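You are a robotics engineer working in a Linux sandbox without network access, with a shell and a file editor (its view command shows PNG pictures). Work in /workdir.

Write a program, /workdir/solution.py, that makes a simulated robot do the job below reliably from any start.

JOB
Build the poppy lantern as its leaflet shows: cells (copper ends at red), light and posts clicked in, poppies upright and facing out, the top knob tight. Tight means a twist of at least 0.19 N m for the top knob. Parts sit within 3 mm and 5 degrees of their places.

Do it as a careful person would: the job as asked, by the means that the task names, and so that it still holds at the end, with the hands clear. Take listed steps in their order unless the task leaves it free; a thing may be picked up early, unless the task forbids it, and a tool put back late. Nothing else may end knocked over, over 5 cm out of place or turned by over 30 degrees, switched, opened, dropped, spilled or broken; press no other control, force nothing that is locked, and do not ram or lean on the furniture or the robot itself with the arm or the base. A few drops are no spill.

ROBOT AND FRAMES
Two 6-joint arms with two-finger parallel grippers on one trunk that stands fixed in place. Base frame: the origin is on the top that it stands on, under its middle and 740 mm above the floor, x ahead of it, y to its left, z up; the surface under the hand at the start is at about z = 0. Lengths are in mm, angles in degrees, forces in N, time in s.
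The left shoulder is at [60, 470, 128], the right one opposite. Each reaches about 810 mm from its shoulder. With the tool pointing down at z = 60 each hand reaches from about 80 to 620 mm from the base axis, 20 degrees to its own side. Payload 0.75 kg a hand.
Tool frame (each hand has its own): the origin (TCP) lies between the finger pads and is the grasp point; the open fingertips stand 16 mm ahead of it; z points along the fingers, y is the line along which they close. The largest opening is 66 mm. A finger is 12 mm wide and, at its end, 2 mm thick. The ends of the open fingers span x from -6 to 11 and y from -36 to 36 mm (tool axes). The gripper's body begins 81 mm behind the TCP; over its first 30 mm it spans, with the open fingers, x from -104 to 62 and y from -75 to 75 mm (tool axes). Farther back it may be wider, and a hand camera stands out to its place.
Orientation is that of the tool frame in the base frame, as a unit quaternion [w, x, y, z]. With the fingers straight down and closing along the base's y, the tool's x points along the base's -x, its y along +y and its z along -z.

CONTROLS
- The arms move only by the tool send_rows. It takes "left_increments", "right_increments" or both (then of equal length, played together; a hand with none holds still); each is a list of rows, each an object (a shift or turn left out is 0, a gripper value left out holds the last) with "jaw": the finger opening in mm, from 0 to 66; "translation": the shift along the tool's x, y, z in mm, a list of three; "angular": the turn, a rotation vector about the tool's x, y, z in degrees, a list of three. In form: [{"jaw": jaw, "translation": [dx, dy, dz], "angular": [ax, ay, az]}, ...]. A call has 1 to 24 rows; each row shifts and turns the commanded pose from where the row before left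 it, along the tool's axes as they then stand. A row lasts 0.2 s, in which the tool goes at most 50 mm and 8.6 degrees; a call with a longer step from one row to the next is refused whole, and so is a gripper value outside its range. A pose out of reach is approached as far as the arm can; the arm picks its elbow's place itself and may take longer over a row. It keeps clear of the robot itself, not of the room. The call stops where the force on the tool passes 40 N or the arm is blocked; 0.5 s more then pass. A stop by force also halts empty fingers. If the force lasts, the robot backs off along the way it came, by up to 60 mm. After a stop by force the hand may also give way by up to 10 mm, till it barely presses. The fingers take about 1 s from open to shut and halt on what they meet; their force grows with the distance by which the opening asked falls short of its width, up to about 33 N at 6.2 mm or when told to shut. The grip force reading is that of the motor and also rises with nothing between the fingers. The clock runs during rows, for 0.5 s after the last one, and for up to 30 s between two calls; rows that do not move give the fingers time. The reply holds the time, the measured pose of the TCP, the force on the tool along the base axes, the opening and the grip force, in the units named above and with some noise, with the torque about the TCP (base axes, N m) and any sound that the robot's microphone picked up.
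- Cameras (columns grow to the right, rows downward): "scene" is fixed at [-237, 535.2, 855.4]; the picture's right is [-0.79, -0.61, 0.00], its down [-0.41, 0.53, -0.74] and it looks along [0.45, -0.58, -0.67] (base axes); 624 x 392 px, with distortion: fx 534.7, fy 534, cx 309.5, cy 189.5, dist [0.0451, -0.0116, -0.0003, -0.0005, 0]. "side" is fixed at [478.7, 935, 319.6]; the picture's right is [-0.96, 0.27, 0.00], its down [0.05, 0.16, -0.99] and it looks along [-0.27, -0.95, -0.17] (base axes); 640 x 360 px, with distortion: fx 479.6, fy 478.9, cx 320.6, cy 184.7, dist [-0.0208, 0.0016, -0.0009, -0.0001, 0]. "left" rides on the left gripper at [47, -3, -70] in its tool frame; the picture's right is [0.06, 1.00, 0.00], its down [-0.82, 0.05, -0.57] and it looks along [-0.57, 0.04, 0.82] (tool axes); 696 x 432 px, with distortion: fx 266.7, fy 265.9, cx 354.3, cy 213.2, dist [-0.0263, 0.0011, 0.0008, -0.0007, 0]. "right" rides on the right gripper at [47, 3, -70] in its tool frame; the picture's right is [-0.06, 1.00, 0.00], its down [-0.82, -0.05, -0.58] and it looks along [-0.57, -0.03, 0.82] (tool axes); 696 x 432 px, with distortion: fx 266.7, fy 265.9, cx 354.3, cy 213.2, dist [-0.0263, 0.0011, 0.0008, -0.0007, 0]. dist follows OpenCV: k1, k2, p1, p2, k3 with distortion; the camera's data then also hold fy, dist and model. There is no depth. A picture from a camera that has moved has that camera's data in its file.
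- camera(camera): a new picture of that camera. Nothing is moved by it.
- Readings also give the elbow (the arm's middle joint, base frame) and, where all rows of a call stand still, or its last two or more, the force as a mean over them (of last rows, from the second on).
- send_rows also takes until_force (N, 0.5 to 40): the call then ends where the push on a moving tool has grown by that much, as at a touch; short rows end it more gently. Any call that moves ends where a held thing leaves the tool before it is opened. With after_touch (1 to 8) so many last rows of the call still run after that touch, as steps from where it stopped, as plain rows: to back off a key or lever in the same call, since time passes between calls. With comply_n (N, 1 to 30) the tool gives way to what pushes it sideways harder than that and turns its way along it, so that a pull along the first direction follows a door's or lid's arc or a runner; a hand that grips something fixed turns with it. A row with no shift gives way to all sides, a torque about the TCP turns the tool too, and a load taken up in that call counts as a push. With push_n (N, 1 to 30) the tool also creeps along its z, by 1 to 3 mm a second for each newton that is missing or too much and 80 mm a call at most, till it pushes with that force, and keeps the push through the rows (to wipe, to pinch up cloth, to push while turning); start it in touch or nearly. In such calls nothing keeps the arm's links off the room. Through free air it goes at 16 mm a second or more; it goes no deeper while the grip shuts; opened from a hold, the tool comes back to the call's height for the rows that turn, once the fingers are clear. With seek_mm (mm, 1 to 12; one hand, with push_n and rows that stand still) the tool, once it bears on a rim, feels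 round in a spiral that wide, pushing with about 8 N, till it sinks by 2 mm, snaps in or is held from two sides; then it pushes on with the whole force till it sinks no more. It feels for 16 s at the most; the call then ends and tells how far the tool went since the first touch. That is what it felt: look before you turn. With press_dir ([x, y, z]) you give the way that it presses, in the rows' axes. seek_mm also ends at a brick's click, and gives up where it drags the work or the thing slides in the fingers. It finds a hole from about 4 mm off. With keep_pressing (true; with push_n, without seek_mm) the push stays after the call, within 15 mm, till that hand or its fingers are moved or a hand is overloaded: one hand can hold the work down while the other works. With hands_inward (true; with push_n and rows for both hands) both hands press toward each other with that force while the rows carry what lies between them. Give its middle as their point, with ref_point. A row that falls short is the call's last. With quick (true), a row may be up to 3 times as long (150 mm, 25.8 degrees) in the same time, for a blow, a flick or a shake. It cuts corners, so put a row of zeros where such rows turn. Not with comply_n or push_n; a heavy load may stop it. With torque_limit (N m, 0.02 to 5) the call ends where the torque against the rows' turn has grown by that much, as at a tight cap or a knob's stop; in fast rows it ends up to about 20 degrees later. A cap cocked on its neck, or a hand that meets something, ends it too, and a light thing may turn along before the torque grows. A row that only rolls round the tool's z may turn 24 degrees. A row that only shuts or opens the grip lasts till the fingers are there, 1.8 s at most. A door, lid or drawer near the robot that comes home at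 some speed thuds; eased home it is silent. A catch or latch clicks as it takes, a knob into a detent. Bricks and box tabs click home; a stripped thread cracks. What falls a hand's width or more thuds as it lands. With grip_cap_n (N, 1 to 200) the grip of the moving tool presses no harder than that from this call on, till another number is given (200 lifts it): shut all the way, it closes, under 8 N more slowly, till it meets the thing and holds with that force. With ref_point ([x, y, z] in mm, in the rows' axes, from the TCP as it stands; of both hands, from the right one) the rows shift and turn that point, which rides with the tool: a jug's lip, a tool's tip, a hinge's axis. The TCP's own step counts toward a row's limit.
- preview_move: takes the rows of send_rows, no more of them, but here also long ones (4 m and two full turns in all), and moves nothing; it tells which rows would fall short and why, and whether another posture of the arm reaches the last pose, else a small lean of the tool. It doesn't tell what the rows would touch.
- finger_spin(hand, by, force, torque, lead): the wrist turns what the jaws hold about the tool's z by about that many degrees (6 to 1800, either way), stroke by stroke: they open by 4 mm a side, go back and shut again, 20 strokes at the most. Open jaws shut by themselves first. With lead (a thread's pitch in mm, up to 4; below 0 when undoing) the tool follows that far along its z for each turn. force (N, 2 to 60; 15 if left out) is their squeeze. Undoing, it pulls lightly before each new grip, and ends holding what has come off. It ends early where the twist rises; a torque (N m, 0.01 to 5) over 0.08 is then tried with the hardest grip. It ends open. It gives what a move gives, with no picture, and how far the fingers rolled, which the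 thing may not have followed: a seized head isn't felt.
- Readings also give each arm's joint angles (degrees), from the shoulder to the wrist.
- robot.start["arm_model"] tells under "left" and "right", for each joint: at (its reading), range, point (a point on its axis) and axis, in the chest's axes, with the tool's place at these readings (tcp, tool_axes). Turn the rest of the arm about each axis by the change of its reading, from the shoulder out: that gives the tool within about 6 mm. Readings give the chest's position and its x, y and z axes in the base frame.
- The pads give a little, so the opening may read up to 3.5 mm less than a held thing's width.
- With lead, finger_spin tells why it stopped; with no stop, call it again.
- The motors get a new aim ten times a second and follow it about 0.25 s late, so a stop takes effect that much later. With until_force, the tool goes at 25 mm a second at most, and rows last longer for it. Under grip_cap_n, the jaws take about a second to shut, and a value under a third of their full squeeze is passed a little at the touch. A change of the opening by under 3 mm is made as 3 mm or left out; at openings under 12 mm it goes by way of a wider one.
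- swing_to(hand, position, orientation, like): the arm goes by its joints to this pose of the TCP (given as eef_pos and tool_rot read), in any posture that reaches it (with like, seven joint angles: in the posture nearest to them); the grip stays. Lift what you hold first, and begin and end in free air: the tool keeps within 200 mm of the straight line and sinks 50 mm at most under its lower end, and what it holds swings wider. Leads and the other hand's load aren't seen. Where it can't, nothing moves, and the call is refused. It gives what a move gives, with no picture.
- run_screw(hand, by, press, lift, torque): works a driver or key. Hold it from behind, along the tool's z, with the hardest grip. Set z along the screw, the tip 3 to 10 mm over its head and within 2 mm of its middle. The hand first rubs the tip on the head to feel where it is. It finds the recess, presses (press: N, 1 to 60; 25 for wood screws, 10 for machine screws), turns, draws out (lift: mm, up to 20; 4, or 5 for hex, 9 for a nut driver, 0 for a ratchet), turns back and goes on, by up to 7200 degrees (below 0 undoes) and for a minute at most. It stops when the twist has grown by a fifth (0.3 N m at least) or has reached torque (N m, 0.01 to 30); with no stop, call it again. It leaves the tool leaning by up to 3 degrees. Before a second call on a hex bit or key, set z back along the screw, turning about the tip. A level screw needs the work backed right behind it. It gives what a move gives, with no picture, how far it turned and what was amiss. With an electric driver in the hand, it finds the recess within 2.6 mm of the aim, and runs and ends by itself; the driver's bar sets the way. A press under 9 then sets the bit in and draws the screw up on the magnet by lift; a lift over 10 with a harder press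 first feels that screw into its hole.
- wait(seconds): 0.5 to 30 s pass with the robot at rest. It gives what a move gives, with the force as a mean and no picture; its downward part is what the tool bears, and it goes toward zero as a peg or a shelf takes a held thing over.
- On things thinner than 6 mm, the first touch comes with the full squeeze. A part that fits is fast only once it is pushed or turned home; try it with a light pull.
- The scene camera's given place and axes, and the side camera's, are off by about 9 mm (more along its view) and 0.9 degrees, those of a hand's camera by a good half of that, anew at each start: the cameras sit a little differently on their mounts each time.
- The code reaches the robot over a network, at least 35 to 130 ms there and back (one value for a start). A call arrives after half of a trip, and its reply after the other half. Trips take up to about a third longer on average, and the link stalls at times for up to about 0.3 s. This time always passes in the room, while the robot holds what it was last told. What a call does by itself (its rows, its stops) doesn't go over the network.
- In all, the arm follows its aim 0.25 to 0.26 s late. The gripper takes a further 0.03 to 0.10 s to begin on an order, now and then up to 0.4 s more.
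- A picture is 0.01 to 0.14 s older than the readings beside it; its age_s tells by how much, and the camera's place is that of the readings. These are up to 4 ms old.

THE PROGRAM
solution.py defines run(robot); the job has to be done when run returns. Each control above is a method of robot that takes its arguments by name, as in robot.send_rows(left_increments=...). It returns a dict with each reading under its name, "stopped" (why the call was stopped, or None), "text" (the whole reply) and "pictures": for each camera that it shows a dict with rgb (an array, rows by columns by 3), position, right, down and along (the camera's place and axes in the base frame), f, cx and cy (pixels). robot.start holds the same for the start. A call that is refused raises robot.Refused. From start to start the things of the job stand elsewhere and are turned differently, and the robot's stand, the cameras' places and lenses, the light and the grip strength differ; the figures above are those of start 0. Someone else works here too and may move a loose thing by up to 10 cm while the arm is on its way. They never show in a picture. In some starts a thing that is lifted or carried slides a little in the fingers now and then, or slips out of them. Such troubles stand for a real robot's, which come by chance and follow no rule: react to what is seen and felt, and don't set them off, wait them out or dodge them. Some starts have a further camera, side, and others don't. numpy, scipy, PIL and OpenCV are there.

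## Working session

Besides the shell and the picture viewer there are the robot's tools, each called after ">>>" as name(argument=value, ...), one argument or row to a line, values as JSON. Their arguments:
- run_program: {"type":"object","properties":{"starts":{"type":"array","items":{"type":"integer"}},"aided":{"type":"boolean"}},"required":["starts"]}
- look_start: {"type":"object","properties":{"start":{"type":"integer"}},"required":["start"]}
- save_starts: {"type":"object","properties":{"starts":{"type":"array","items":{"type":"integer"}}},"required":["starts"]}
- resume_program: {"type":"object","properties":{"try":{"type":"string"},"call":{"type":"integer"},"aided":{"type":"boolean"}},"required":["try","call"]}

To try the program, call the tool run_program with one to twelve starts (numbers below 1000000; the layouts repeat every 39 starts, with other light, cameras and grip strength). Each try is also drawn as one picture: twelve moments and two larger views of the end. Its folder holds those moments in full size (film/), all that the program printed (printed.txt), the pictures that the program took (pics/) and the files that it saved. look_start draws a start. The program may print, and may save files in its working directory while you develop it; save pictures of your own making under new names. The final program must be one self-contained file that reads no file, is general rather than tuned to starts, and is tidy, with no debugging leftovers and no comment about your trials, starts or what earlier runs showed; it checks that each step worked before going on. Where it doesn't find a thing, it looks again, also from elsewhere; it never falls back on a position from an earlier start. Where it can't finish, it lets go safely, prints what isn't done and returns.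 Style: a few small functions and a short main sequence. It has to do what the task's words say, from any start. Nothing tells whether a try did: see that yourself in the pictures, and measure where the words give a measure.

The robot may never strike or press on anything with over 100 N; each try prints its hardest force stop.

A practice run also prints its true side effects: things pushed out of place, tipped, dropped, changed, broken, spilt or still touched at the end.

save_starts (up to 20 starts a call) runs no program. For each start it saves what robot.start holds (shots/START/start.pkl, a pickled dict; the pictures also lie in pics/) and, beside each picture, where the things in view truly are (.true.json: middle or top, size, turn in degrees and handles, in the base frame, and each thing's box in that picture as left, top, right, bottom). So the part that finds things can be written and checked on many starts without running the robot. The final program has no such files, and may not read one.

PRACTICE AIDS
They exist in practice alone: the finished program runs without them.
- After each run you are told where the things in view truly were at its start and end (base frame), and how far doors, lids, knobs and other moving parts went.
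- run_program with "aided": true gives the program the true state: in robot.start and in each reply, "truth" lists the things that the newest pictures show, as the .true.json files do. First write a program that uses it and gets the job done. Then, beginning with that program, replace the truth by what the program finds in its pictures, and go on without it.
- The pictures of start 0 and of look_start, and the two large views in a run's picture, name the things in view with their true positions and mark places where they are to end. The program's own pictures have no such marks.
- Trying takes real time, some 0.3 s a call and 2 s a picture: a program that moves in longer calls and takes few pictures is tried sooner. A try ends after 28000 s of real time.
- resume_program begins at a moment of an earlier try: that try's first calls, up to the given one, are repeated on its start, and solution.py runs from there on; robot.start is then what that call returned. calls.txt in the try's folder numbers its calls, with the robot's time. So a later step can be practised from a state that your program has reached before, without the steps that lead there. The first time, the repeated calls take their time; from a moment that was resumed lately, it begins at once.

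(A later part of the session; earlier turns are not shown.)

```bash
cd /workdir; cat src/h_bench.py; cat src/b_arm.py
```

```text
# ---------------------------------------------------------------- moving about and looking

PARK = {'left': shift(300, 400, 300) @ DOWN, 'right': shift(320, -400, 290) @ DOWN}
OVERVIEW = {'right': [(330, -420, 90), (290, -300, 90), (340, -200, 90), (210, -90, 90), (180, -130, -90),
                      (340, -190, -90), (280, -280, -90)],
            'left': [(330, 140, -90), (200, 80, -90), (280, 60, 90)]}
SIGHTS = {'right': [(360, -430), (170, -330), (360, -230), (170, -170), (330, -60)],
          'left': [(170, 0), (360, 40), (250, 120)]}
UNSEEN = Kind('unseen', [block((60, 700), (-400, 400), (0, 130)), block((200, 700), (-600, 600), (0, 130)),
                         block((530, 800), (-600, 700), (0, 280)), block((-400, 900), (-900, -560), (0, 900))],
              step=999)
BEYOND = Kind('beyond', [block((150, 800), (250, 800), (0, 70)), block((520, 800), (200, 800), (0, 280))], step=999)
SEATS = {(STAND, POST): [(shift(0, y, 19), 12) for y in POST_SOCKETS],
         (RACK, PANE): [(shift(x, 0, 5.5), 14) for x in RACK_SLOTS],
         (BASE, CELL): [(shift(0, y, 36) @ turn('y', -7), 15) for y in (-26, 26)],
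         (BASE, STICK): [(shift(z=26.5), 12)],
         (BASE, POST): [(Q @ shift(46, 46, 26), 12) for Q in QUARTERS],
         (BASE, PANE): [(Q @ shift(46, 0, 27), 102) for Q in QUARTERS],
         (BASE, FRAME): [(shift(z=120.4), 9)],
         (BASE, ROOF): [(shift(z=125.1), 27)],
         (BASE, KNOB): [(shift(z=167.5), 3)]}
COUNTS = {CELL: 2, STICK: 1, POST: 4, PANE: 4, FRAME: 1, ROOF: 1, KNOB: 1}
FAR = 3, 3, 1.5, .4, .4, 4
SPREADS = {BASE: FLAT, STAND: FAR, RACK: FAR, FRAME: FAR, ROOF: FAR, KNOB: (3, 3, 1.5, .3, .3, 10),
           CELL: (3, 3, 2, .01, 4, 4), STICK: (3, 3, 3, 4, 4, 12), POST: (1.5, 1.5, .7, .8, .8, 3),
           PANE: (1, 1, .5, .4, 1.5, 1)}
VARIANTS = {PANE: [shift(x) @ turn('y', lean) for x in (-4, 0, 4) for lean in (-3, 0, 3)],
            KNOB: [shift(z=z) @ turn('z', angle) for z in (0, -3, -6) for angle in (0, 15, 30)]}


def nudged(T, kind, step):
    """Poses near T, shifted level and turned about the thing's middle."""
    middle = apply(T, kind.middle)
    return [shift(*middle + (x, y, 0)) @ turn('z', angle) @ shift(*-middle) @ T
            for x, y, angle in 2.3 * step * block(range(-2, 3), range(-2, 3), (-1, 0, 1))]


def ground(thing):
    """Puts a lying thing that seems to be sunk in the table onto it."""
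    lowest = {CELL: 6.5, STICK: 9.2, POST: 7.5}.get(thing.kind, 0)
    thing.T = shift(z=max(0, lowest - thing.middle[2])) @ thing.T


def view_pose(point, distance, bearing, slope, roll, aside):
    """The tool pose whose camera sees a point from that bearing and slope, so many degrees aside of the tool's z."""
    return (shift(*point) @ turn('z', bearing) @ turn('y', slope) @ DOWN @ turn('z', roll) @ shift(z=-distance)
            @ turn('y', aside) @ shift(-47, 0, 70))


class Bench:
    """The two arms, and what is known of the things on the table."""

    def __init__(self, robot):
        self.robot, self.arms = robot, [Arm(robot, 'right'), Arm(robot, 'left')]
        self.things, self.rng = [Thing(UNSEEN, np.eye(4))], np.random.default_rng(0)
        self.surveys, self.setbacks, self.last = 0, 0, None

    def other(self, arm):
        return self.arms[arm is self.arms[0]]

    def of_kind(self, kind):
        return [t for t in self.things if t.kind is kind]

    def besides(self, thing):
        return [t for t in self.things if t is not thing]

    def empty_seats(self, kind, carriers, apart_from=None):
        seats = [Seat(carrier, place, depth) for carrier in self.things if carrier.kind in carriers
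                 for place, depth in SEATS.get((carrier.kind, kind), ())]
        taken = [t.T[:3, 3] for t in self.of_kind(kind) if t is not apart_from]
        return [seat for seat in seats if all(norm(place - seat.T[:3, 3]) > 10 for place in taken)]

    def reach(self, arm, T, dive=0):
        """Moves the tool to T, if there is a free way and room to go so far down from there; tells whether it did."""
        goal, other = arm.solve(T), arm_balls(self.other(arm), self.other(arm).q)
        if goal is None or ball_gap(column(arm, T, dive), other) < 15:
            return False
        space, body = Space(arm, self.things, other), hand_balls(arm.width, arm.load)
        way = space.route(goal, body, 20) or space.route(goal, body, 11)
        if way:
            arm.glide(way)
        return bool(way)

    def retire(self, arm):
        if arm.adrift:
            arm.resync()
        return self.reach(arm, PARK[arm.hand])

    def go(self, arm, T, dive):
        """Moves the tool to T, the other arm making way if need be; tells whether it may go so far down from there."""
        if not (self.reach(arm, T, dive) or self.retire(self.other(arm)) and self.reach(arm, T, dive)):
            raise Trouble(f'the {arm.hand} arm has no free way')
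        return not arm.balks_at(shift(z=-dive) @ T)

    def park(self):
        for arm in [arm for arm in self.arms if not self.retire(arm)]:
            self.retire(arm)

    def viewpoints(self, arm, point, count, distances, slopes, asides=(16, 16), dive=0):
        """Tool poses, with their joint angles, that show the point and leave the other arm room to dive."""
        space, found = Space(arm, self.things, column(self.other(arm), self.other(arm).T, dive)), []
        body = hand_balls(arm.width if arm.load else OPEN, arm.load)
        for _ in range(100 * count):
            T = view_pose(point, *self.rng.uniform(*np.transpose([distances, (-180, 180), slopes, (-60, 60), asides])))
            q = arm.solve(T)
            if q is not None and space.gap(q, body) > 25:
                eye = (T @ arm.mount)[:3, 3]
                if not any(t.kind.hides(apply(inv(t.T), eye), apply(inv(t.T), [point]))[0]
                           for t in self.things if t.kind is not UNSEEN):
                    found.append((T, q))
            if len(found) == count:
                break
        return found

    def tour(self, arm, poses):
        """Pictures from those of these tool poses that the arm gets to."""
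        return [arm.peek() for T in poses if self.reach(arm, T)]

    def overview(self, arm):
        self.park()
        views = self.tour(arm, (shift(x, y, 270) @ turn('z', yaw) @ DOWN for x, y, yaw in OVERVIEW[arm.hand]))
        arm.wood = table_tone(views)
        return views

    def circle(self, arm, point, count=8):
        """Pictures of a point from postures that differ as much as they can."""
        choice = self.viewpoints(arm, point, 150, (200, 330), (0, 50))
        chosen = sorted(choice, key=lambda c: travel(c[1], arm.q))[:1]
        while len(chosen) < min(count, len(choice)):
            chosen.append(max(choice, key=lambda c: min(travel(c[1], q) for _, q in chosen)))
        return self.tour(arm, (T for T, _ in sorted(chosen, key=lambda c: -c[1][5])))

    def inspect(self, arm, thing, count):
        return self.circle(arm, thing.middle + (thing.kind.half[2] + 5) * UP, count)

    def roam(self, arm):
        """Pictures of the arm's side of the table, and of the part last handled, from places drawn afresh."""
        self.park()
        choices = (self.viewpoints(arm, np.array([x, y, 0]), 6, (300, 400), (0, 40)) for x, y in SIGHTS[arm.hand])
        views = self.tour(arm, (min(choice, key=lambda c: travel(c[1], arm.q))[0] for choice in choices if choice))
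        return views + (self.inspect(arm, self.last, 2) if self.last and not self.last.home else [])

    def learn_arms(self):
        """Calibrates the arms on the base; returns the pictures that show the whole table."""
        views, close = [], []
        for _ in range(3):
            for arm in self.arms:
                views += self.overview(arm)
                (_, base), = Chart([v for v in views if v.arm is self.arms[0]], *TABLE).places_like(LOOKS[BASE], 1)
                close += self.circle(arm, base[:3, 3] + 21 * UP)
            if calibrate(self.arms, views + close, base):
                return views
        raise Trouble('the cameras could not be calibrated')

    def riders(self, carrier):
        return [t for t in self.things if t.seat and t.seat.carrier is carrier]

    def fixtures(self, thing):
        """The parts that are fitted to a thing for good and show well."""
        return [t for t in self.riders(thing) if t.home and t.kind in (POST, FRAME, ROOF)]

    def shape(self, thing):
        parts = [(t.kind, t.seat.place) for t in self.fixtures(thing)]
        return assembly([(thing.kind, np.eye(4))] + parts) if parts else thing.kind

    def blockers(self, thing, viewer=None):
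        """What may hide a thing."""
        hands = [Thing(hand_kind(round(arm.width)), arm.T) for arm in self.arms if arm is not viewer]
        loads = [Thing(arm.load.kind, arm.T @ arm.load.grip) for arm in self.arms if arm.load not in (None, thing)]
        return [t for t in self.besides(thing) if t not in self.fixtures(thing)] + hands + loads

    def move(self, thing, T):
        for rider in self.riders(thing):
            rider.T = T @ inv(thing.T) @ rider.T
        thing.T = T

    def locate(self, thing, views, scale=1.):
        """Corrects a thing's pose by these pictures; tells whether they show it."""
        shape, spread, blockers = self.shape(thing), scale * np.array(SPREADS[thing.kind]), self.blockers(thing)
        guesses = [thing.T]
        if thing.seat and scale == 1:
            guesses += [thing.seat.T @ variant for variant in VARIANTS.get(thing.kind, ())]
        fit = best_fit(shape, guesses, spread, views, blockers, shaken=8 // len(guesses))
        log('  locate', thing.kind.name, fit.score, fit.seen, untwist(inv(thing.T) @ fit.T))  #dev
        around = thing.T
        for enough in (.62, .5) if scale == 1 else ():
            if fit.score < enough:
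                wide = wide_fit(shape, nudged(around, thing.kind, spread[0]), spread, views, blockers, 14)
                log('  wide', wide.score, wide.seen, untwist(inv(thing.T) @ wide.T))  #dev
                fit, around = wide if wide.score > fit.score + .04 and wide.seen > .7 * fit.seen else fit, wide.T
        if fit.score < .5 or fit.seen < 20:
            return False
        self.move(thing, fit.T)
        ground(thing)
        return True

    def count(self, kind):
        return len(self.of_kind(kind) + [arm for arm in self.arms if arm.load and arm.load.kind is kind])

    def missing(self, kind):
        return COUNTS[kind] - sum(t.home for t in self.of_kind(kind))

    def search_seats(self, kind, carrier, views):
        """Looks in a carrier's empty seats for missing things of a kind; at first they are expected there."""
        found = []
        for seat in self.empty_seats(kind, (carrier,)) if self.count(kind) < COUNTS[kind] else ():
            guesses = [seat.T @ variant for variant in VARIANTS.get(kind, [np.eye(4)])]
            near = best_views(kind, seat.T, views, self.things)
            fit = best_fit(kind, guesses, SPREADS[kind], near, self.things, 3 // len(guesses), reaches=(5, 3, 2.5))
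            log('  seat', kind.name, seat.carrier.kind.name, fit.score, fit.seen)  #dev
            found += [(fit.score, Thing(kind, fit.T, seat))] * int(fit.score > (.53 if self.surveys else .42))
        found = [thing for _, thing in sorted(found, key=lambda pair: -pair[0])][:COUNTS[kind] - self.count(kind)]
        self.things += found
        return found

    def find_carrier(self, kind, chart):
        """Finds the base, the stand or the rack, which takes along what it carries."""
        for known in self.of_kind(kind):
            if not self.locate(known, best_views(kind, known.T, chart.views, self.besides(known))):
                riders = [(t.kind, t.seat.place) for t in self.riders(known)]
                for found in find(kind, chart, [], riders=riders):
                    twins = [found.T @ Q for Q in QUARTERS[::2 if kind is RACK else 4]]
                    self.move(known, max(twins, key=lambda T: T[:3, 0] @ known.T[:3, 0]))
        if not self.of_kind(kind):
            riders = [(PANE, place) for place, _ in SEATS.get((kind, PANE), ()) if kind is RACK]
            self.things += find(kind, chart, self.things, riders=riders)

    def take_stock(self, views):
        """Finds in these pictures the carriers and all parts that lie loose."""
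        chart = Chart(views, *TABLE)
        self.things = [t for t in self.things if t.kind not in (UNSEEN, *COUNTS) or t.seat and t.seat.carrier]
        if not self.things:
            self.things = [Thing(WALL, shift(y=table_edge(chart))), Thing(BEYOND, np.eye(4))]
        for kind in BASE, STAND, RACK:
            self.find_carrier(kind, chart)
        if not self.of_kind(LEAFLET):
            self.things += find(LEAFLET, chart, self.things)
        self.search_seats(POST, STAND, views)
        panes = self.search_seats(PANE, RACK, views)
        poppies = [facing(pane, views, self.besides(pane)) for pane in panes]
        for pane, poppy in zip(panes, poppies):
            pane.orient(poppy + np.mean(poppies))
        for kind in ROOF, FRAME, KNOB, CELL, STICK, POST:
            if self.count(kind) < COUNTS[kind]:
                self.things += find(kind, chart, self.things, COUNTS[kind] - self.count(kind))
        if self.surveys:
            for thing in self.search_seats(next(filter(self.missing, COUNTS), KNOB), BASE, views):
                thing.home = thing.kind is KNOB
        for thing in self.things:
            ground(thing)
        for t in self.things: log(t.kind.name, t.middle, heading(t.T[:2, 0]), t.T[:3, 2], facing(t, views, self.besides(t))) if not t.home else 0  #dev
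        keep('stock', views, self.things)  #dev

    def survey(self):
        """Finds everything on the table anew; the first time, calibrates the arms too."""
        self.park()
        self.things.append(Thing(UNSEEN, np.eye(4)))
        self.take_stock([view for arm in self.arms for view in self.roam(arm)] if self.surveys else self.learn_arms())
        self.surveys += 1

    def surveyed(self):
        """Whether everything is found, or at least the base, with more looking unlikely to help."""
        complete = all(self.count(kind) == COUNTS.get(kind, 1) for kind in (*LOOKS, PANE))
        return complete or self.surveys > 3 and self.of_kind(BASE)


# ---------------------------------------------------------------- arms

SHOULDER = {'left': np.array([60., 470., 128.]), 'right': np.array([60., -470., 128.])}
MOUNT = {'left': twist([47.4, -3.2, -69.7, -28.06, -26.4, 83.64]),
         'right': twist([47.3, 2.8, -69.2, -26.84, -28.53, 90.22])}
LOWEST = np.array([-165, -98, 22, -165, 15, -168])
HIGHEST = np.array([165, 66, 172, 165, 122, 168])
UPPER_ARM, FOREARM, HAND, OPEN = np.hypot(59.55, 300), 300, 200, 66
KINK = heading([300, 59.55])


def links(hand, q):
    """The frames of the upper arm, the forearm and the tool."""
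    upper = shift(*SHOULDER[hand]) @ turn('z', q[0]) @ turn('y', q[1])
    fore = upper @ shift(59.55, 0, 300) @ turn('y', q[2]) @ turn('z', q[3])
    return upper, fore, fore @ shift(z=FOREARM) @ turn('y', q[4]) @ shift(z=HAND) @ turn('z', q[5])


def forward(hand, q):
    return links(hand, q)[2]


def inverse(hand, T):
    """The joint angles for a tool pose, elbow up and wrist bent down; stretched if it is out of reach."""
    w = T[:3, 3] - HAND * T[:3, 2] - SHOULDER[hand]
    c = np.clip((w @ w - UPPER_ARM ** 2 - FOREARM ** 2) / (2 * UPPER_ARM * FOREARM), -1, 1)
    s = np.sqrt(1 - c * c)
    waist, elbow = heading(w), heading([c, s]) + KINK
    shoulder = heading([w[2], norm(w[:2])]) - heading([UPPER_ARM + FOREARM * c, FOREARM * s]) - KINK
    M = (turn('y', -shoulder - elbow) @ turn('z', -waist) @ T)[:3, :3]
    wrist = heading(M[:2, 2]), heading([M[2, 2], norm(M[:2, 2])]), heading([-M[2, 0], M[2, 1]])
    return np.array([waist, shoulder, elbow, *wrist])


def in_range(q):
    return (LOWEST < q).all() and (q < HIGHEST).all()


def sag(q):
    """How far the soft joints hang below their aim."""
    reach = 300 * np.sin(np.radians(q[1] + q[2])) + UPPER_ARM * np.sin(np.radians(q[1] + KINK))
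    return np.array([0, .0022 * reach, .5, 0, 0, 0])


PLAY = np.array([.3, 1.3, .8, .6, .7, .5])     # a free joint rests at most this far from its aim
LAG = np.array([.15, .8, .25, .15, -.05, .2])  # how far it trails at the end of a run-up
RUN_UP = np.array([.8, 2.6, 0, 1.4, 0, 1.4])
FRICTION = np.array([0, 1.3, .5, 0, .4, 0])    # how much more it trails once it has turned back


class Arm:
    """One arm with its camera. Joint angles q are true ones: readings plus calibrated offsets."""

    def __init__(self, robot, hand):
        self.robot, self.hand = robot, hand
        self.offsets, self.mount, self.view, self.wood = np.zeros(6), MOUNT[hand], None, None
        self.load, self.lead, self.clicked, self.adrift, self.failures = None, LAG, False, True, []
        self.note(robot.start)
        self.aim = self.reading - sag(self.reading)

    def note(self, reply):
        w, x, y, z = reply[self.hand + '_tool_rot']
        R = Rotation.from_quat([x, y, z, w]).as_matrix()
        self.reading = inverse(self.hand, pose(R, reply[self.hand + '_eef_pos']))
        self.width, self.reply = reply[self.hand + '_width'], reply
        self.support, self.torque = reply[self.hand + '_wrist_force'][2], reply[self.hand + '_torque'][2]
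        self.clicked |= any(sound in reply.get('heard', '') for sound in ('snap', 'click'))

    @property
    def q(self):
        return self.reading + self.offsets

    @property
    def T(self):
        return forward(self.hand, self.q)

    def solve(self, T):
        """Joint angles for T, or None if they are out of range."""
        q = inverse(self.hand, T)
        return q if in_range(q) else None

    def play(self, rows, **options):
        """Sends rows. After a press, a stop or a row that fell short, the robot's aim is no longer known."""
        self.note(self.robot.send_rows(**{self.hand + '_increments': rows}, **options))
        failed = self.reply['stopped'] or 'short by' in self.reply['text']
        if failed or options:
            self.aim, self.adrift = self.reading - sag(self.reading), True
        if failed and not options:
            self.failures.append(self.T)
            raise Trouble(f'the {self.hand} arm could not follow')

    def rows(self, path):
        """The rows that aim at these joint angles, one each, and the aim that they leave."""
        rows, aim = [], self.aim
        for q in path:
            T = forward(self.hand, aim)
            step = untwist(inv(T) @ forward(self.hand, q - self.offsets - sag(q)))
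            step = np.r_[step[:3].round(1), step[3:].round(2)]
            rows.append({'translation': step[:3].tolist(), 'angular': step[3:].tolist()})
            aim = inverse(self.hand, T @ twist(step))
        return rows, aim

    def send(self, path, jaw=None, **options):
        for first in range(0, len(path), 24):
            rows, self.aim = self.rows(path[first:first + 24])
            if jaw is not None:
                rows[0]['jaw'] = float(np.clip(jaw, 0, OPEN))
            self.play(rows, **options)

    def failures_near(self, T):
        return sum(not apart(T, stop, 60, 20) for stop in self.failures)

    def balks_at(self, T):
        """Whether a preview tells that the robot stops short of T, near its own body; in the end it is tried anyway."""
        rows, _ = self.rows([inverse(self.hand, T) + LAG])
        reply = self.robot.preview_move(**{self.hand + '_increments': rows})
        balks = 'short by' in reply['text'] and self.failures_near(T) < 3
        self.failures += [T] * balks
        return balks

    @property
    def goal(self):
        """The joint angles that the present aim stands for."""
        return self.aim + self.offsets + sag(self.reading)

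    def glide(self, way, speed=30):
        """Follows joint waypoints with a soft start and stop, at about speed mm a row."""
        way = np.array([self.goal, *way])
        dense = np.vstack([np.linspace(a, b, 6)[:-1] for a, b in zip(way, way[1:])] + [way[-1]])
        tools = [forward(self.hand, q) for q in dense]
        steps = [untwist(inv(a) @ b) for a, b in zip(tools, tools[1:])]
        cost = np.cumsum([0] + [max(norm(s[:3]), 5 * norm(s[3:]), 1e-6) for s in steps]) / speed
        rows = int(cost[-1]) + 3
        pace = np.minimum(1, np.minimum(np.arange(1, rows + 1), np.arange(rows, 0, -1)) / 3)
        at = np.cumsum(pace) / pace.sum() * cost[-1]
        self.send(np.stack([np.interp(at, cost, joint) for joint in dense.T], 1))

    def settle(self, T, tip, tolerance):
        """Comes down to T, again and again in the same way, till the point tip is that near its place."""
        q = inverse(self.hand, T)
        lift, self.lead = inverse(self.hand, shift(z=10) @ T) - q, LAG.copy()
        back = lift / max(1, abs(lift[2]) / 3) - RUN_UP
        back[1] = min(back[1], -RUN_UP[1])
        self.glide([q + self.lead + back / 2], 15)
        for attempt in range(12):
            self.send([q + self.lead + f * back for f in (.5, 1, 1, .8, .6, .42, .27, .15, .06, 0)])
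            miss = apply(T, tip) - apply(self.T, tip)
            log('   settle', miss, q - self.q)  #dev
            if norm(miss * (1, 1, .3)) < tolerance * (1 + .12 * attempt):
                break
            if norm(miss) > 20:
                raise Trouble(f'something holds the {self.hand} arm back')
            self.lead += (q - self.q) / (1.5 + attempt)

    def height(self, T):
        return self.T[2, 3] - T[2, 3]

    def plumb(self, T, height, speed=4):
        """Goes straight down or up to that height over T, leading the joints by their friction."""
        start = forward(self.hand, self.goal - self.lead)[2, 3] - T[2, 3]
        way = np.array([inverse(self.hand, shift(z=z) @ T) for z in np.linspace(start, height, 7)])
        rising = FRICTION * np.clip(way[-1] - way[0], -1, 1) if height > max(start, 5) else 0
        self.glide(way[1:] + self.lead + rising, speed)

    def rise(self, T, height):
        self.plumb(T, height, 8)
        if self.adrift:
            self.resync()

    def feel(self, force):
        """Presses down, and feels round for the hole where the load bears on a rim; tells whether it sank."""
        self.send([self.goal] * 2, push_n=force, seek_mm=3, press_dir=(-self.T[2, :3]).round(4).tolist())
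        self.lead = np.zeros(6)
        return 'sank' in (self.reply['stopped'] or '')

    def roll(self, angle):
        """Turns the tool about its own axis."""
        count = int(np.ceil(abs(angle) / 22))
        step = round(angle / count, 2)
        self.aim[5] += count * step
        self.play([{'angular': [0, 0, step]}] * count)

    def jaw(self, width):
        self.send([self.goal] * (4 if width else 6), jaw=width)

    def resync(self):
        """Sets the aim afresh, after the robot has shifted it by itself."""
        rest, self.adrift = self.reading - sag(self.reading), False
        self.aim = np.clip(self.aim, rest - PLAY, rest + PLAY)
        T = forward(self.hand, self.aim)
        x, y, z, w = Rotation.from_matrix(T[:3, :3]).as_quat().tolist()
        self.note(self.robot.swing_to(hand=self.hand, position=T[:3, 3].tolist(), orientation=[w, x, y, z]))

    def look(self):
        self.view = View(self, self.robot.camera(camera=self.hand)['pictures'][self.hand])
        return self.view

    def peek(self):
        """A picture with empty fingers opened out of the way."""
        if not self.load and self.width < OPEN - 3:
            self.jaw(OPEN)
        return self.look()
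```

```bash
cd /workdir; cat src/i_plan.py; cat src/c_shapes.py; cat src/x_dev.py; cat src/y4.py; cat pr.sh
```

```text
# ---------------------------------------------------------------- choosing grasps

LEANS = 0, -15, 15, -30, 30, -45, 45, -60, 60
LYING = turn('y', -90)
HOVER = 55
RELEASES = (0, 0), (4, 0), (10, 0), (4, 25), (4, -25), (20, 0), (4, 50), (4, -50)  # drop and tilt, the gentlest first


def turns(axis, angles):
    return [turn(axis, angle) for angle in angles]


def grasps(points, frames, leans, beyond, across=3, extra=0):
    """Tool poses from above, the fingertips so far beyond a point, each with a cost; the first point is best."""
    return [(shift(*point) @ frame @ turn('y', lean) @ DOWN @ shift(-across, 0, beyond - 15 - abs(lean) / 30),
             extra + norm(np.subtract(point, points[0])) / 8) for point in points for frame in frames for lean in leans]


class Part:
    """How a kind of thing is handled.

    dip is how far the fingers go down around it; twins are the turns that leave it the same;
    rests are its poses when it is set down on the table for a new grasp;
    press is the force with which it is felt into its seat; spin is how far it may turn about its z in the fingers.
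    """

    def __init__(self, kind, width, dip, grasps, twins, rests=(), press=0, spin=0):
        self.kind, self.width, self.dip, self.grasps, self.twins, self.rests = kind, width, dip, grasps, twins, rests
        self.press, self.spin, self.opening = press, spin, max(width + 11, 17)
        self.body = hand_balls(self.opening)


def crosswise(rolls):
    return [turn('z', roll) @ inv(LYING) @ half for roll in rolls for half in QUARTERS[::2]]


EIGHTHS = turns('z', range(0, 360, 45))
PARTS = {part.kind: part for part in [
    Part(CELL, 14, 15, grasps(block((0, -6, 6, -12, 12), (0,), (0,)), QUARTERS[::2], LEANS[:7], 4.5),
         turns('x', (0, -11, 11, -22, 22, -33, 33)), [E @ shift(z=7) for E in EIGHTHS]),
    Part(STICK, 18, 19, grasps(block((0,), (0,), (42, 50, 30)), crosswise((0, -14, 14)), LEANS, 5.5)
         + grasps(block((0,), (0,), (42, 30)), crosswise((-27, 27)), LEANS, 3.5, extra=4)
         + grasps(block((0,), (0,), (6, 17, 53)), crosswise((-29, 29)), LEANS[:3], 1.5, extra=8),
         QUARTERS, [E @ shift(z=10) @ turn('y', -91.5) @ shift(z=-30) for E in EIGHTHS], 22, 8),
    Part(POST, 16, 34, grasps([(0, 0, 82)], QUARTERS[:1], LEANS, 11) + grasps([(0, 0, 66)], crosswise((0,)), LEANS, 5),
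         QUARTERS, [E @ shift(z=8) @ LYING @ shift(z=-46) for E in EIGHTHS], 22),
    Part(PANE, 3, 22, grasps(block((0,), (0, -12, 12), (83,)), QUARTERS[1::2], LEANS, 10), QUARTERS[:1],
         [E @ shift(-38, 0, 1.5) @ turn('y', 55) for E in EIGHTHS]),
    Part(FRAME, 21, 23, grasps([(0, 0, 19)], turns('z', (0, 22, 45, 68)), LEANS[:7], 6), QUARTERS, QUARTERS[:1], 9, 2),
    Part(ROOF, 28, 16, grasps([(0, 0, 32.5)], turns('z', (0, 22, 45, 68)), LEANS[:7], 6), QUARTERS, QUARTERS[:1], 9, 2),
    Part(KNOB, 24, 25, grasps([(0, 0, 14.5)], [turn('z', 22.5)], LEANS, 7, 0), EIGHTHS, QUARTERS[:1])]}


def topside(thing):
    """The roll of a round thing that brings its upper side to +x, where its grasps come from."""
    return turn('z', heading(thing.T[2, :2]) if thing.kind is STICK else 0)


def strain(q, T):
    """How awkward a posture is: by the tool's lean, a stretched elbow and joints near their ends."""
    near = np.maximum(0, 15 - np.minimum(q - LOWEST, HIGHEST - q))
    return 6 * (1 + T[2, 2]) + max(0, 45 - q[2]) / 12 + near.sum() / 10 + abs(q[3]) / 90 + abs(q[5]) / 400


class Planner:
    """Finds the arm and the grasp that take a thing to a seat, if need be by way of another place."""

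    def __init__(self, bench, thing):
        self.bench, self.thing, self.part = bench, thing, PARTS[thing.kind]
        self.spaces = {arm: Space(arm, bench.besides(thing)) for arm in bench.arms}
        self.spin = topside(thing)
        self.grasps = [self.spin @ G for G, _ in self.part.grasps]
        self.extras = [extra for _, extra in self.part.grasps] + [0]
        self.holds = list(itertools.product(bench.arms, range(len(self.grasps))))
        if thing.grip is None:
            self.here = self.options(thing.T, thing.seat.depth if thing.seat else 0, self.holds)
        else:
            self.here = {(arm, len(self.grasps)): (0, np.eye(4)) for arm in bench.arms if arm.load is thing}
            self.grasps.append(inv(thing.grip))

    def cost(self, arm, T, depth):
        """What it costs to come straight down to the tool pose T; infinite without reach or room."""
        way, gaps = [], []
        for z in 0, 8, self.part.dip, depth + 25, max(HOVER, depth + 30):
            way.append(arm.solve(shift(z=z) @ T))
            if way[-1] is None:
                return np.inf
        for q in way + [way[3] - RUN_UP]:
            gaps.append(self.spaces[arm].gap(q, self.part.body))
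            if gaps[-1] < (2 if len(gaps) > 1 else -1):
                return np.inf
        return strain(way[0], T) + max(0, 1 - gaps[0]) + max(0, 8 - min(gaps[1:])) / 2 + 15 * arm.failures_near(T)

    def options(self, T, depth, holds):
        """For each hold (arm, grasp's index) that works with the thing at T: its cost and the best twin."""
        found = {}
        for arm, k in holds:
            cost, i = min((self.cost(arm, T @ S @ self.grasps[k], depth), i) for i, S in enumerate(self.part.twins))
            if cost < np.inf:
                found[arm, k] = cost + self.extras[k] / 2, self.part.twins[i]
        return found

    def spots(self, drop=0, tilt=0):
        """Free places on the table, near each arm and between them, to let go of the thing with that drop and tilt."""
        kind, space = self.thing.kind, self.spaces[self.bench.arms[0]]
        spots, radius = block(span(130, 450, 17), span(-380, 160, 28), (drop,)), max(norm(kind.half[:2]), kind.half[2])
        room = np.array([space.clearance(np.array([[x, y, 5, radius]])) for x, y, _ in spots])
        chosen = {np.argmax(np.minimum(room, 45) - norm(spots - (x, y, 0), axis=1) / 6)
                  for x, y in ((230, -120), (330, -280), (200, 20))}
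        tilted = shift(*kind.middle) @ turn('y', tilt) @ shift(*-kind.middle) @ inv(self.spin)
        return [Seat(None, shift(*spots[k] + radius * abs(tilted[0, 2]) * UP) @ rest @ tilted, 10)
                for k in chosen if room[k] > 8 for rest in self.part.rests]

    def stations(self, release):
        """Places from which the thing can be grasped anew; a pane stays upright."""
        if self.thing.kind is not PANE:
            return self.bench.empty_seats(self.thing.kind, (STAND,)) + self.spots(*release)
        seats = self.bench.empty_seats(PANE, (BASE, RACK))
        flipped = [Seat(seat.carrier, seat.place @ QUARTERS[2], seat.depth) for seat in seats]
        return flipped + [seat for seat in seats if seat.on is RACK]

    def doubt(self, seat):
        """What a seat costs because it is narrow, or because the thing has failed to go in near it."""
        return 3 * (seat.on in (STAND, RACK)) + 5 * sum(norm(seat.T[:3, 3] - place) < 60 for place in self.thing.misses)

    def direct(self, seat, extra=0):
        """The moves straight to a seat, each as cost, hold, seat and twin."""
        return [(self.here[h][0] + 1.5 * cost + self.doubt(seat) + extra, h, seat, twin)
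                for h, (cost, twin) in self.options(seat.T, seat.depth, self.here).items()]

    def detours(self, seats, release):
        """The moves to a station, with what it costs to go on from there."""
        here, finish, moves = self.here, {}, []
        for seat in seats:
            for h, (cost, _) in self.options(seat.T, seat.depth, self.holds).items():
                finish[h] = min(1.5 * cost, finish.get(h, np.inf))
        useful = sorted(here, key=lambda h: here[h][0])[:12] + sorted(finish, key=finish.get)[:20]
        for seat in self.stations(release):
            there = self.options(seat.T, seat.depth, dict.fromkeys(useful))
            onward = min((there[h][0] + finish[h] for h in there if h in finish),
                         default=30 + norm(seat.T[:2, 3] - (250, -170)) / 20)
            onward += 4 + 5 * self.thing.hops + self.doubt(seat)
            moves += [(here[h][0] + there[h][0] + onward, h, seat, there[h][1]) for h in there if h in here]
        return moves

    def rivalry(self, seats, rivals):
        """For each seat, how much more it costs to bring the rivals to theirs if that one is taken."""
        planners = [Planner(self.bench, rival) for rival in rivals[:len(seats) - 1]]
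        costs = [[min([20] + [move[0] for move in planner.direct(seat)]) for seat in seats] for planner in planners]
        totals = np.full(len(seats), np.inf)
        for own, *others in itertools.permutations(range(len(seats)), len(costs) + 1):
            totals[own] = min(totals[own], sum(row[k] for row, k in zip(costs, others)))
        return totals - totals.min(initial=np.inf)

    def plan(self, seats, rivals=()):
        """The next move toward one of the seats: the arm, its grasp, where to, and the twin to put there.

        After setbacks the choice is varied.
        """
        thing, held = self.thing, self.thing.grip is not None
        moves = [move for seat, extra in zip(seats, self.rivalry(seats, rivals)) for move in self.direct(seat, extra)]
        if min((move[0] for move in moves), default=np.inf) > (14 if held else 10):
            releases = RELEASES if held else RELEASES[:1]
            moves += next(filter(None, (self.detours(seats, release) for release in releases)), [])
        if not moves:
            raise Trouble(f'no grasp takes the {thing.kind.name} on')
        variety = min(5, max(0, thing.hops - 1) + self.bench.setbacks)
        _, (arm, k), seat, twin = min(moves, key=lambda move: move[0] + variety * self.bench.rng.random())
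        self.total = _  #dev
        return arm, self.here[arm, k][1] @ self.grasps[k], seat, twin


# ---------------------------------------------------------------- shapes

QUARTERS = [turn('z', angle) for angle in (0, 90, 180, 270)]


def block(x, y, z):
    return np.array(list(itertools.product(x, y, z)), float)


def ring(radius, z, sides=24):
    a = np.arange(sides) * 2 * np.pi / sides
    return np.c_[radius * np.cos(a), radius * np.sin(a), np.full(sides, z)]


def lathe(*profile, sides=24):
    return np.vstack([ring(radius, z, sides) for radius, z in profile])


def square(half, z):
    return apply(turn('z', 45), ring(half * 2 ** .5, z, 4))


def slab(half, bottom, top):
    return block((-half, half), (-half, half), (bottom, top))


def fourfold(points, x=0, y=0):
    return [apply(Q @ shift(x, y), points) for Q in QUARTERS]


def hull_edges(points):
    """The planes of a convex solid, and its edges with the normals of their two faces."""
    hull = ConvexHull(points)
    normals, edges = hull.equations[:, :3], []
    for i, (corners, neighbours) in enumerate(zip(hull.simplices, hull.neighbors)):
        edges += [(*points[np.delete(corners, k)], normals[i], normals[j])
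                  for k, j in enumerate(neighbours) if j > i and normals[i] @ normals[j] < .9999]
    return np.unique(hull.equations.round(5), axis=0), edges


class Kind:
    """The shape of a thing: convex solids, lines on them (a polyline and its face's normal), and faint bumps."""

    def __init__(self, name, solids, lines=(), bumps=(), step=2.):
        self.name, self.solids, self.lines = name, solids, lines
        self.planes, edges = zip(*map(hull_edges, solids))
        edges += ([(a, b, n, n) for line, n in lines for a, b in zip(line, line[1:])],)
        rows = []
        for k, group in enumerate(edges):
            for a, b, n1, n2 in group:
                count = max(1, int(norm(b - a) / step))
                rows += [np.r_[a + (b - a) * (i + .5) / count, (b - a) / count, n1, n2, k] for i in range(count)]
        rows = np.array(rows)
        drawn = rows[:, 12] == len(solids)
        for k, planes in enumerate(self.planes):
            buried = (rows[:, :3] @ planes[:, :3].T + planes[:, 3]).max(1) < .05
            keep = drawn | ~buried | (rows[:, 12] == k)
            rows, drawn = rows[keep], drawn[keep]
        self.points, self.pieces, self.left, self.right = np.split(rows[:, :12], 4, 1)
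        self.drawn, self.sharp = drawn, (self.left * self.right).sum(1) < .7
        self.boxes = [((s.max(0) + s.min(0)) / 2, np.ptp(s, axis=0) / 2) for s in (*solids, *bumps)]
        corners = np.vstack(solids)
        self.middle, self.half = (corners.max(0) + corners.min(0)) / 2, np.ptp(corners, axis=0) / 2
        self.bottom, radius = corners[:, 2].min(), min(self.half.min(), 8)
        fill = block(*(np.linspace(radius - h, h - radius, int(np.ceil(h / 12 + .3))) for h in self.half))
        self.balls = np.c_[fill + self.middle, np.full(len(fill), radius)]

    def hides(self, eye, points, grow=-.15):
        """Which points this shape covers for the eye."""
        hidden = np.zeros(len(points), bool)
        for planes in self.planes:
            a = planes[:, :3] @ eye + planes[:, 3] - grow
            b = points @ planes[:, :3].T + planes[:, 3] - grow
            t = a / np.where(a == b, 1e-9, a - b)
            enters = np.where(a > 0, np.where(b < 0, t, 2), 0).max(1)
            leaves = np.where((a <= 0) & (b > 0), t, 1).min(1)
            hidden |= enters < leaves
        return hidden

    def outline(self, eye):
        """The indices of the edge points that the eye sees."""
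        toward = eye - self.points
        left, right = (toward * self.left).sum(1) > 0, (toward * self.right).sum(1) > 0
        facing = (toward * self.left).sum(1) > .4 * norm(toward, axis=1)
        i = np.flatnonzero((left != right) | (left & self.sharp) | (facing & self.drawn))
        return i[~self.hides(eye, self.points[i])]


def openings(loops):
    return [(np.vstack([loop, loop[:1]]), UP) for loop in loops]


ALONG_X = turn('y', 90)
POST_SOCKETS = (-58.5, -19.5, 19.5, 58.5)
RACK_SLOTS = (-54, -18, 18, 54)

BASE = Kind('base', [slab(62, 0, 26)] + [block((x - 1.6, x + 1.6), (y - 7.7, y + 7.7), (25, 40))
                                          for x in (-27.7, 27.7) for y in (-26, 26)],
            openings(fourfold(square(5.25, 26), 46, 46) + [square(6.6, 26)]),
            [block((x - 5, x + 5), (y - 10.5, y + 10.5), (26, 38)) for x in (-20, 20) for y in (-26, 26)]
            + [block((-20, 20), (y - 10, y + 10), (26, 29.7)) for y in (-26, 26)])
CELL = Kind('cell', [apply(ALONG_X, lathe((7, -24.5), (7, 24.3)))],
            [(apply(ALONG_X, ring(7.01, 8.4)[[k - 1, k]]), apply(ALONG_X, ring(1, 0, 48)[2 * k - 1]))
             for k in range(24)])
CHIP = np.array([(9.7, -1.8, -2.5), (9.7, 1.8, -2.5), (9.7, 1.8, 2.5), (9.7, -1.8, 2.5), (9.7, -1.8, -2.5)])
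STICK = Kind('light stick', [lathe((9, 8), (9, 58.7), (7.8, 59.8)), lathe((10.5, 0), (10.5, 12)), slab(6, -11.8, 1)],
             [(apply(turn('z', a) @ shift(z=z + .3), CHIP), turn('z', a)[:3, 0])
              for a in range(0, 360, 45) for z in (20, 30, 40, 50)])
SHAFT, FOOT = Kind('shaft', STICK.solids[:2]), Kind('foot', [slab(6, -11.8, 0)], step=1)
POST = Kind('post', fourfold(np.vstack([block((2.2, 8), (2.2, 8), (0, 90)), block((4, 8), (4, 8), (95.3,))]))
            + [slab(4, 0, 94.5), slab(4.9, -12, 1), lathe((3.55, 92), (3.55, 101.8), (2, 103.3), sides=16)])
PANE = Kind('pane', [block((-1.5, 1.5), (-41, 41), (0, 92))])
FRAME = Kind('top frame', [slab(56, 0, 8), lathe((10, 6), (10, 24.3)), lathe((2.8, 23), (2.8, 47.5), sides=12)],
             openings(fourfold(ring(4.3, 8, 12), 46, 46) + fourfold(square(16.6, 8), 21.5, 21.5)))
ROOF = Kind('roof', [np.vstack([slab(61.1, 0, 8.1), [(0, 0, 28.7)]]), lathe((14, 10), (14, 37.1))],
            openings([ring(3.7, 37.1, 12)]))
KNOB = Kind('knob', [lathe((12.2, 0), (12.2, 12), sides=8),
                     lathe((12, 11), (13.3, 17.2), (12.8, 21), (7.8, 27), (.5, 31), sides=8)])
STAND = Kind('stand', [block((-110, 19.5), (-74.7, 74.7), (0, 4.5))]
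             + [slab(8.3, 4, 19) + (0, y, 0) for y in POST_SOCKETS],
             bumps=[slab(10, 4, 19) + (-68, -45, 0)]
             + [block((x - 10.5, x + 10.5), (y - 2.5, y + 2.5), (4, 15)) for x in (-88, -48) for y in (16, 54)])
RACK = Kind('rack', [block((-67.5, 67.5), (-50, 50), (0, 5))]
            + [block((x - 5.3, x + 5.3), (-45.5, 45.5), (4, 19)) for x in RACK_SLOTS],
            openings([square(1, 19) * (2.6, 43, 1) + (x, 0, 0) for x in RACK_SLOTS]))
LEAFLET = Kind('leaflet', [block((0, 3), (-211, 211), (0, 294))], step=6)
WALL = Kind('wall', [block((-500, 900), (-80, 0), (0, 900))], step=999)


FINGERTIP = 3, 0, 10
TIP = np.vstack([block((-1.3, 9), (0, 1.7), (16,)), block((-12.5, 14.9), (2.8, 14.8), (-14,))]) + (0, OPEN / 2, 0)
TIPS = Kind('open fingertips', [TIP, TIP * (1, -1, 1)])


@functools.cache
def hand_kind(width):
    finger = np.vstack([block((-1.5, 8.8), (0, 1.7), (15,)), block((-21, 19), (4.9, 24.4), (-37,)),
                        block((-25, 27), (6, 30), (-45, -62))]) + (0, width / 2, 0)
    return Kind('hand', [finger, finger * (1, -1, 1), block((-104, 30), (-75, 75), (-200, -78))], step=50)


def assembly(parts):
    """One shape made of these (kind, pose) pairs."""
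    return Kind('assembly', [apply(T, solid) for kind, T in parts for solid in kind.solids],
                [(apply(T, line), T[:3, :3] @ normal) for kind, T in parts for line, normal in kind.lines], step=3)


class Thing:
    """A thing of some kind at the pose T, maybe in a seat, and home once it is fitted for good.

    While it is held, grip is its pose in the tool frame. front sums up how surely the pictures show it
    the right way round; misses are the places where it failed to go in; hops counts how often it was set down.
    """

    def __init__(self, kind, T, seat=None):
        self.kind, self.T, self.seat, self.grip = kind, T, seat, None
        self.home, self.front, self.misses, self.hops = False, 0, [], 0

    def orient(self, evidence):
        """Turns the thing to its look-alike pose if, with this evidence, that one is likelier."""
        self.front += evidence
        if self.front < 0:
            flip = turn('z', 45 if self.kind is STICK else 180)
            self.front, self.T = -self.front, self.T @ flip
            if self.seat:
                self.seat.place = self.seat.place @ flip
            if self.grip is not None:
                self.grip = self.grip @ flip

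    @property
    def middle(self):
        return apply(self.T, self.kind.middle)


PLINTHS = Thing(Kind('plinths', [block((-195, 170), (y - 72, y + 72), (0, 82)) for y in (-470, 470)], step=999),
                np.eye(4))


class Seat:
    """A place on a carrier, or on the table, into which a thing slides down by depth."""

    def __init__(self, carrier, place, depth=0):
        self.carrier, self.place, self.depth = carrier, place, depth
        self.on = carrier.kind if carrier else None

    @property
    def T(self):
        return self.carrier.T @ self.place if self.carrier else self.place


import pickle, time, traceback, io, os, sys
np.set_printoptions(suppress=True, linewidth=250, precision=2)
REC = []; NOTES = []
def log(*a):
    s = ' '.join(str(np.round(x, 2) if isinstance(x, (float, np.floating)) else x) for x in a)
    print(' '.join(s.replace('[ ', '[').replace('[ ', '[').replace('[ ', '[').split()).rjust(0) if not s.startswith(' ') else ' ' + ' '.join(s.split()).replace('[ ', '['), flush=True)
class Spy:
    def __init__(s, robot): s.robot, s.start, s.Refused, s.n, s.known, s.where, s.tcp = robot, robot.start, robot.Refused, 0, set(robot.start), {}, {}; s.cells = {}; s.old = {}; s.track(robot.start)
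    def track(s, r):
        for h in 'left', 'right':
            if h + '_eef_pos' in r: s.tcp[h] = np.array(r[h + '_eef_pos'])
        for t in r.get('truth') or []:
            if 'centre' not in t or t['name'].split()[-1] not in 'base pane frame roof cell stick post knob rack stand'.split(): continue
            c = np.array(t['centre'], float); old = s.where.setdefault(t['name'], []); full = len(old) >= {'poppy pane': 4, 'grooved post': 4, 'lantern cell': 2}.get(t['name'], 1)
            d = min((norm(c - o) for o in old), default=1e3)
            if t['name'] == 'lantern cell' and 33 < c[2] < 42 and min(norm(c - p) for p in s.tcp.values()) > 60: s.cells[tuple((c[:2] / 25).round())] = t
            if d > 8:
                if full and c[2] < 110 and min(norm(c - p) for p in s.tcp.values()) > 110 and norm(c[:2] - s.where.get('lantern base', [np.zeros(3)])[-1][:2]) > 75 * (t['name'] != 'lantern base') - 1: log('TRUTH moved', t['name'], min(old, key=lambda o: norm(c - o)), '->', c, 'tilt', t['tilt'], 'call', s.n)
                old.append(c)
    def __getattr__(s, name):
        def call(**k):
            r = getattr(s.robot, name)(**k); s.n += 1; s.last = r
            if name == 'camera': s.track(r)
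            else: s.track({a: b for a, b in r.items() if a != 'truth'})
            extra = {a: b for a, b in r.items() if a not in s.known and a not in ('truth', 'taken') and 'allow a turn' not in a and 'mean force' not in a and not a.startswith('stopped in')}
            fresh = {a: b for a, b in extra.items() if not (isinstance(b, (str, int)) and a != 'heard' and s.old.get(a) == b)}; s.old.update(extra); extra = fresh
            if extra or r.get('stopped'): log('   CALL', s.n, name, str(r.get("stopped"))[:60] + str(r.get("stopped"))[115:260], *extra.values())
            return r
        return call
def keep(tag, views, items):
    REC.append((tag, [(cv2.imencode('.png', v.rgb)[1], v.arm.hand, v.T.copy(), v.tool.copy(), v.focus, v.centre, v.dist, v.arm.width, v.arm.wood, v.arm.mount, [(k.name, g) for k, g in v.load]) for v in views], [(t.kind.name, t.T.copy()) for t in items]))
ALL = {k.name: k for k in list(globals().values()) if isinstance(k, Kind)}
STATES = {}
def checkpoint(B):
    pack = lambda t: t and dict(kind=t.kind.name, T=t.T, grip=t.grip, home=t.home, front=t.front, misses=list(t.misses), hops=t.hops, seat=t.seat and (t.seat.carrier and t.seat.carrier.kind.name, t.seat.place, t.seat.depth))
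    STATES[B.robot.n] = dict(things=[pack(t) for t in B.things], arms=[dict(offsets=a.offsets, mount=a.mount, wood=a.wood, aim=a.aim, lead=a.lead, adrift=a.adrift, load=pack(a.load)) for a in B.arms])
def restore(B, st):
    def unpack(d):
        if d is None: return None
        t = Thing(ALL[d['kind']], d['T'], d['seat']); t.grip, t.home, t.front, t.misses = d['grip'], d['home'], d.get('front', .5), d.get('misses', []); t.hops = d.get('hops', 0); return t
    B.things = [unpack(d) for d in st['things']]
    for t in B.things:
        if t.seat: t.seat = Seat(t.seat[0] and B.of_kind(ALL[t.seat[0]])[0], *t.seat[1:])
    for a, d in zip(B.arms, st['arms']): a.__dict__.update(d, load=unpack(d['load']))
    for a in B.arms: a.look()
    B.surveys = 1
job = run
def run(robot):
    spy = Spy(robot)
    try: main(spy)
    except Exception: traceback.print_exc(file=sys.stdout)
    for t in spy.cells.values(): log('CELL', t['centre'], t['tilt'], t['foot_top_z'], t['yaw'])
    pickle.dump(REC, open('rec.pkl', 'wb')); pickle.dump(STATES, open('states.pkl', 'wb'))
    for _ in range(30): print(' ' * 90)
main = job
#!/bin/bash
# pr.sh RUN : one line per pick/place
python - "$@" <<'P'
import sys,re
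for r in sys.argv[1:]:
    out='== '+r
    for l in open(f'/workdir/runs/{r}/printed.txt'):
        n=[float(x) for x in re.findall(r'-?\d+\.?\d*',l)]; w=l.split()
        if not w: continue
        if w[0]=='PICK': out+=' |%d %s %s%d'%(n[-1],w[1][:5],w[-7+1][:1] if 0 else ('L' if ' left ' in l else 'R'),n[0])+('' if 'True' in l else '~')
        elif w[0]=='PLACE': out+=' >%d'%n[0]+('' if 'True' in l else '~')
        elif w[0] in('locate','fine','placed') and n[0]>.62 and max(map(abs,n[2:5]))<2.5 and max(map(abs,n[5:8]))<4: pass
        elif w[0] in('locate','fine','placed','wide','slid?'): out+=' %s%d'%({'locate':w[1][0],'fine':'g','placed':'P','wide':'W','slid?':'S'}[w[0]],100*n[0])+('(%.0f,%.0f)'%(max(map(abs,n[2:5])),max(map(abs,n[5:8]))) if max(map(abs,n[2:5]))>2.5 or max(map(abs,n[5:8]))>4 else '')
        elif w[0]=='along' and n[0]>.5: out+=' A%d'%(100*n[0])
        elif w[0]=='watched': out+=' w%d(%.1f)'%(100*n[0],max(map(abs,n[2:5])))
        elif w[0]=='seek': out+=' seek%.0f'%n[5]
        elif w[0]=='open': out+=' @%.0f'%n[5]
        elif w[0]=='facing': out+=' f%d'%(100*n[0]) if n[0]<.1 else ''
        elif w[0]=='stroke': out+='.'
        elif w[0]=='roll' and n[2]>.3: out+=' M%.2f'%n[2]
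        elif w[0]=='CALL' and ('snap' in l or 'click' in l): out+=' *'
        elif w[0]=='CALL' and 'None 46 N' in l: pass
        elif w[0]=='CALL' and ('sank' in l or w[3]=='None' and w[4].startswith('[')): pass
        elif w[0] in('CALL','TRUTH','Setback:','BLOCKED','REPLAN','Giving','The','Traceback','KNOB','Not','Done','CELL') or 'Error' in w[0] or 'Trouble' in w[0]: out+=' <'+l.strip()[:150]+'>'
    out=re.sub(r' f0|<CELL[^>]*>| [gp][67]\d\([0-7],[0-4]\)|<TRUTH moved lantern cell[^>]*>[^>]*>| [a-zW][56]\d(?= )','',out); print(out[:1800])
P
```

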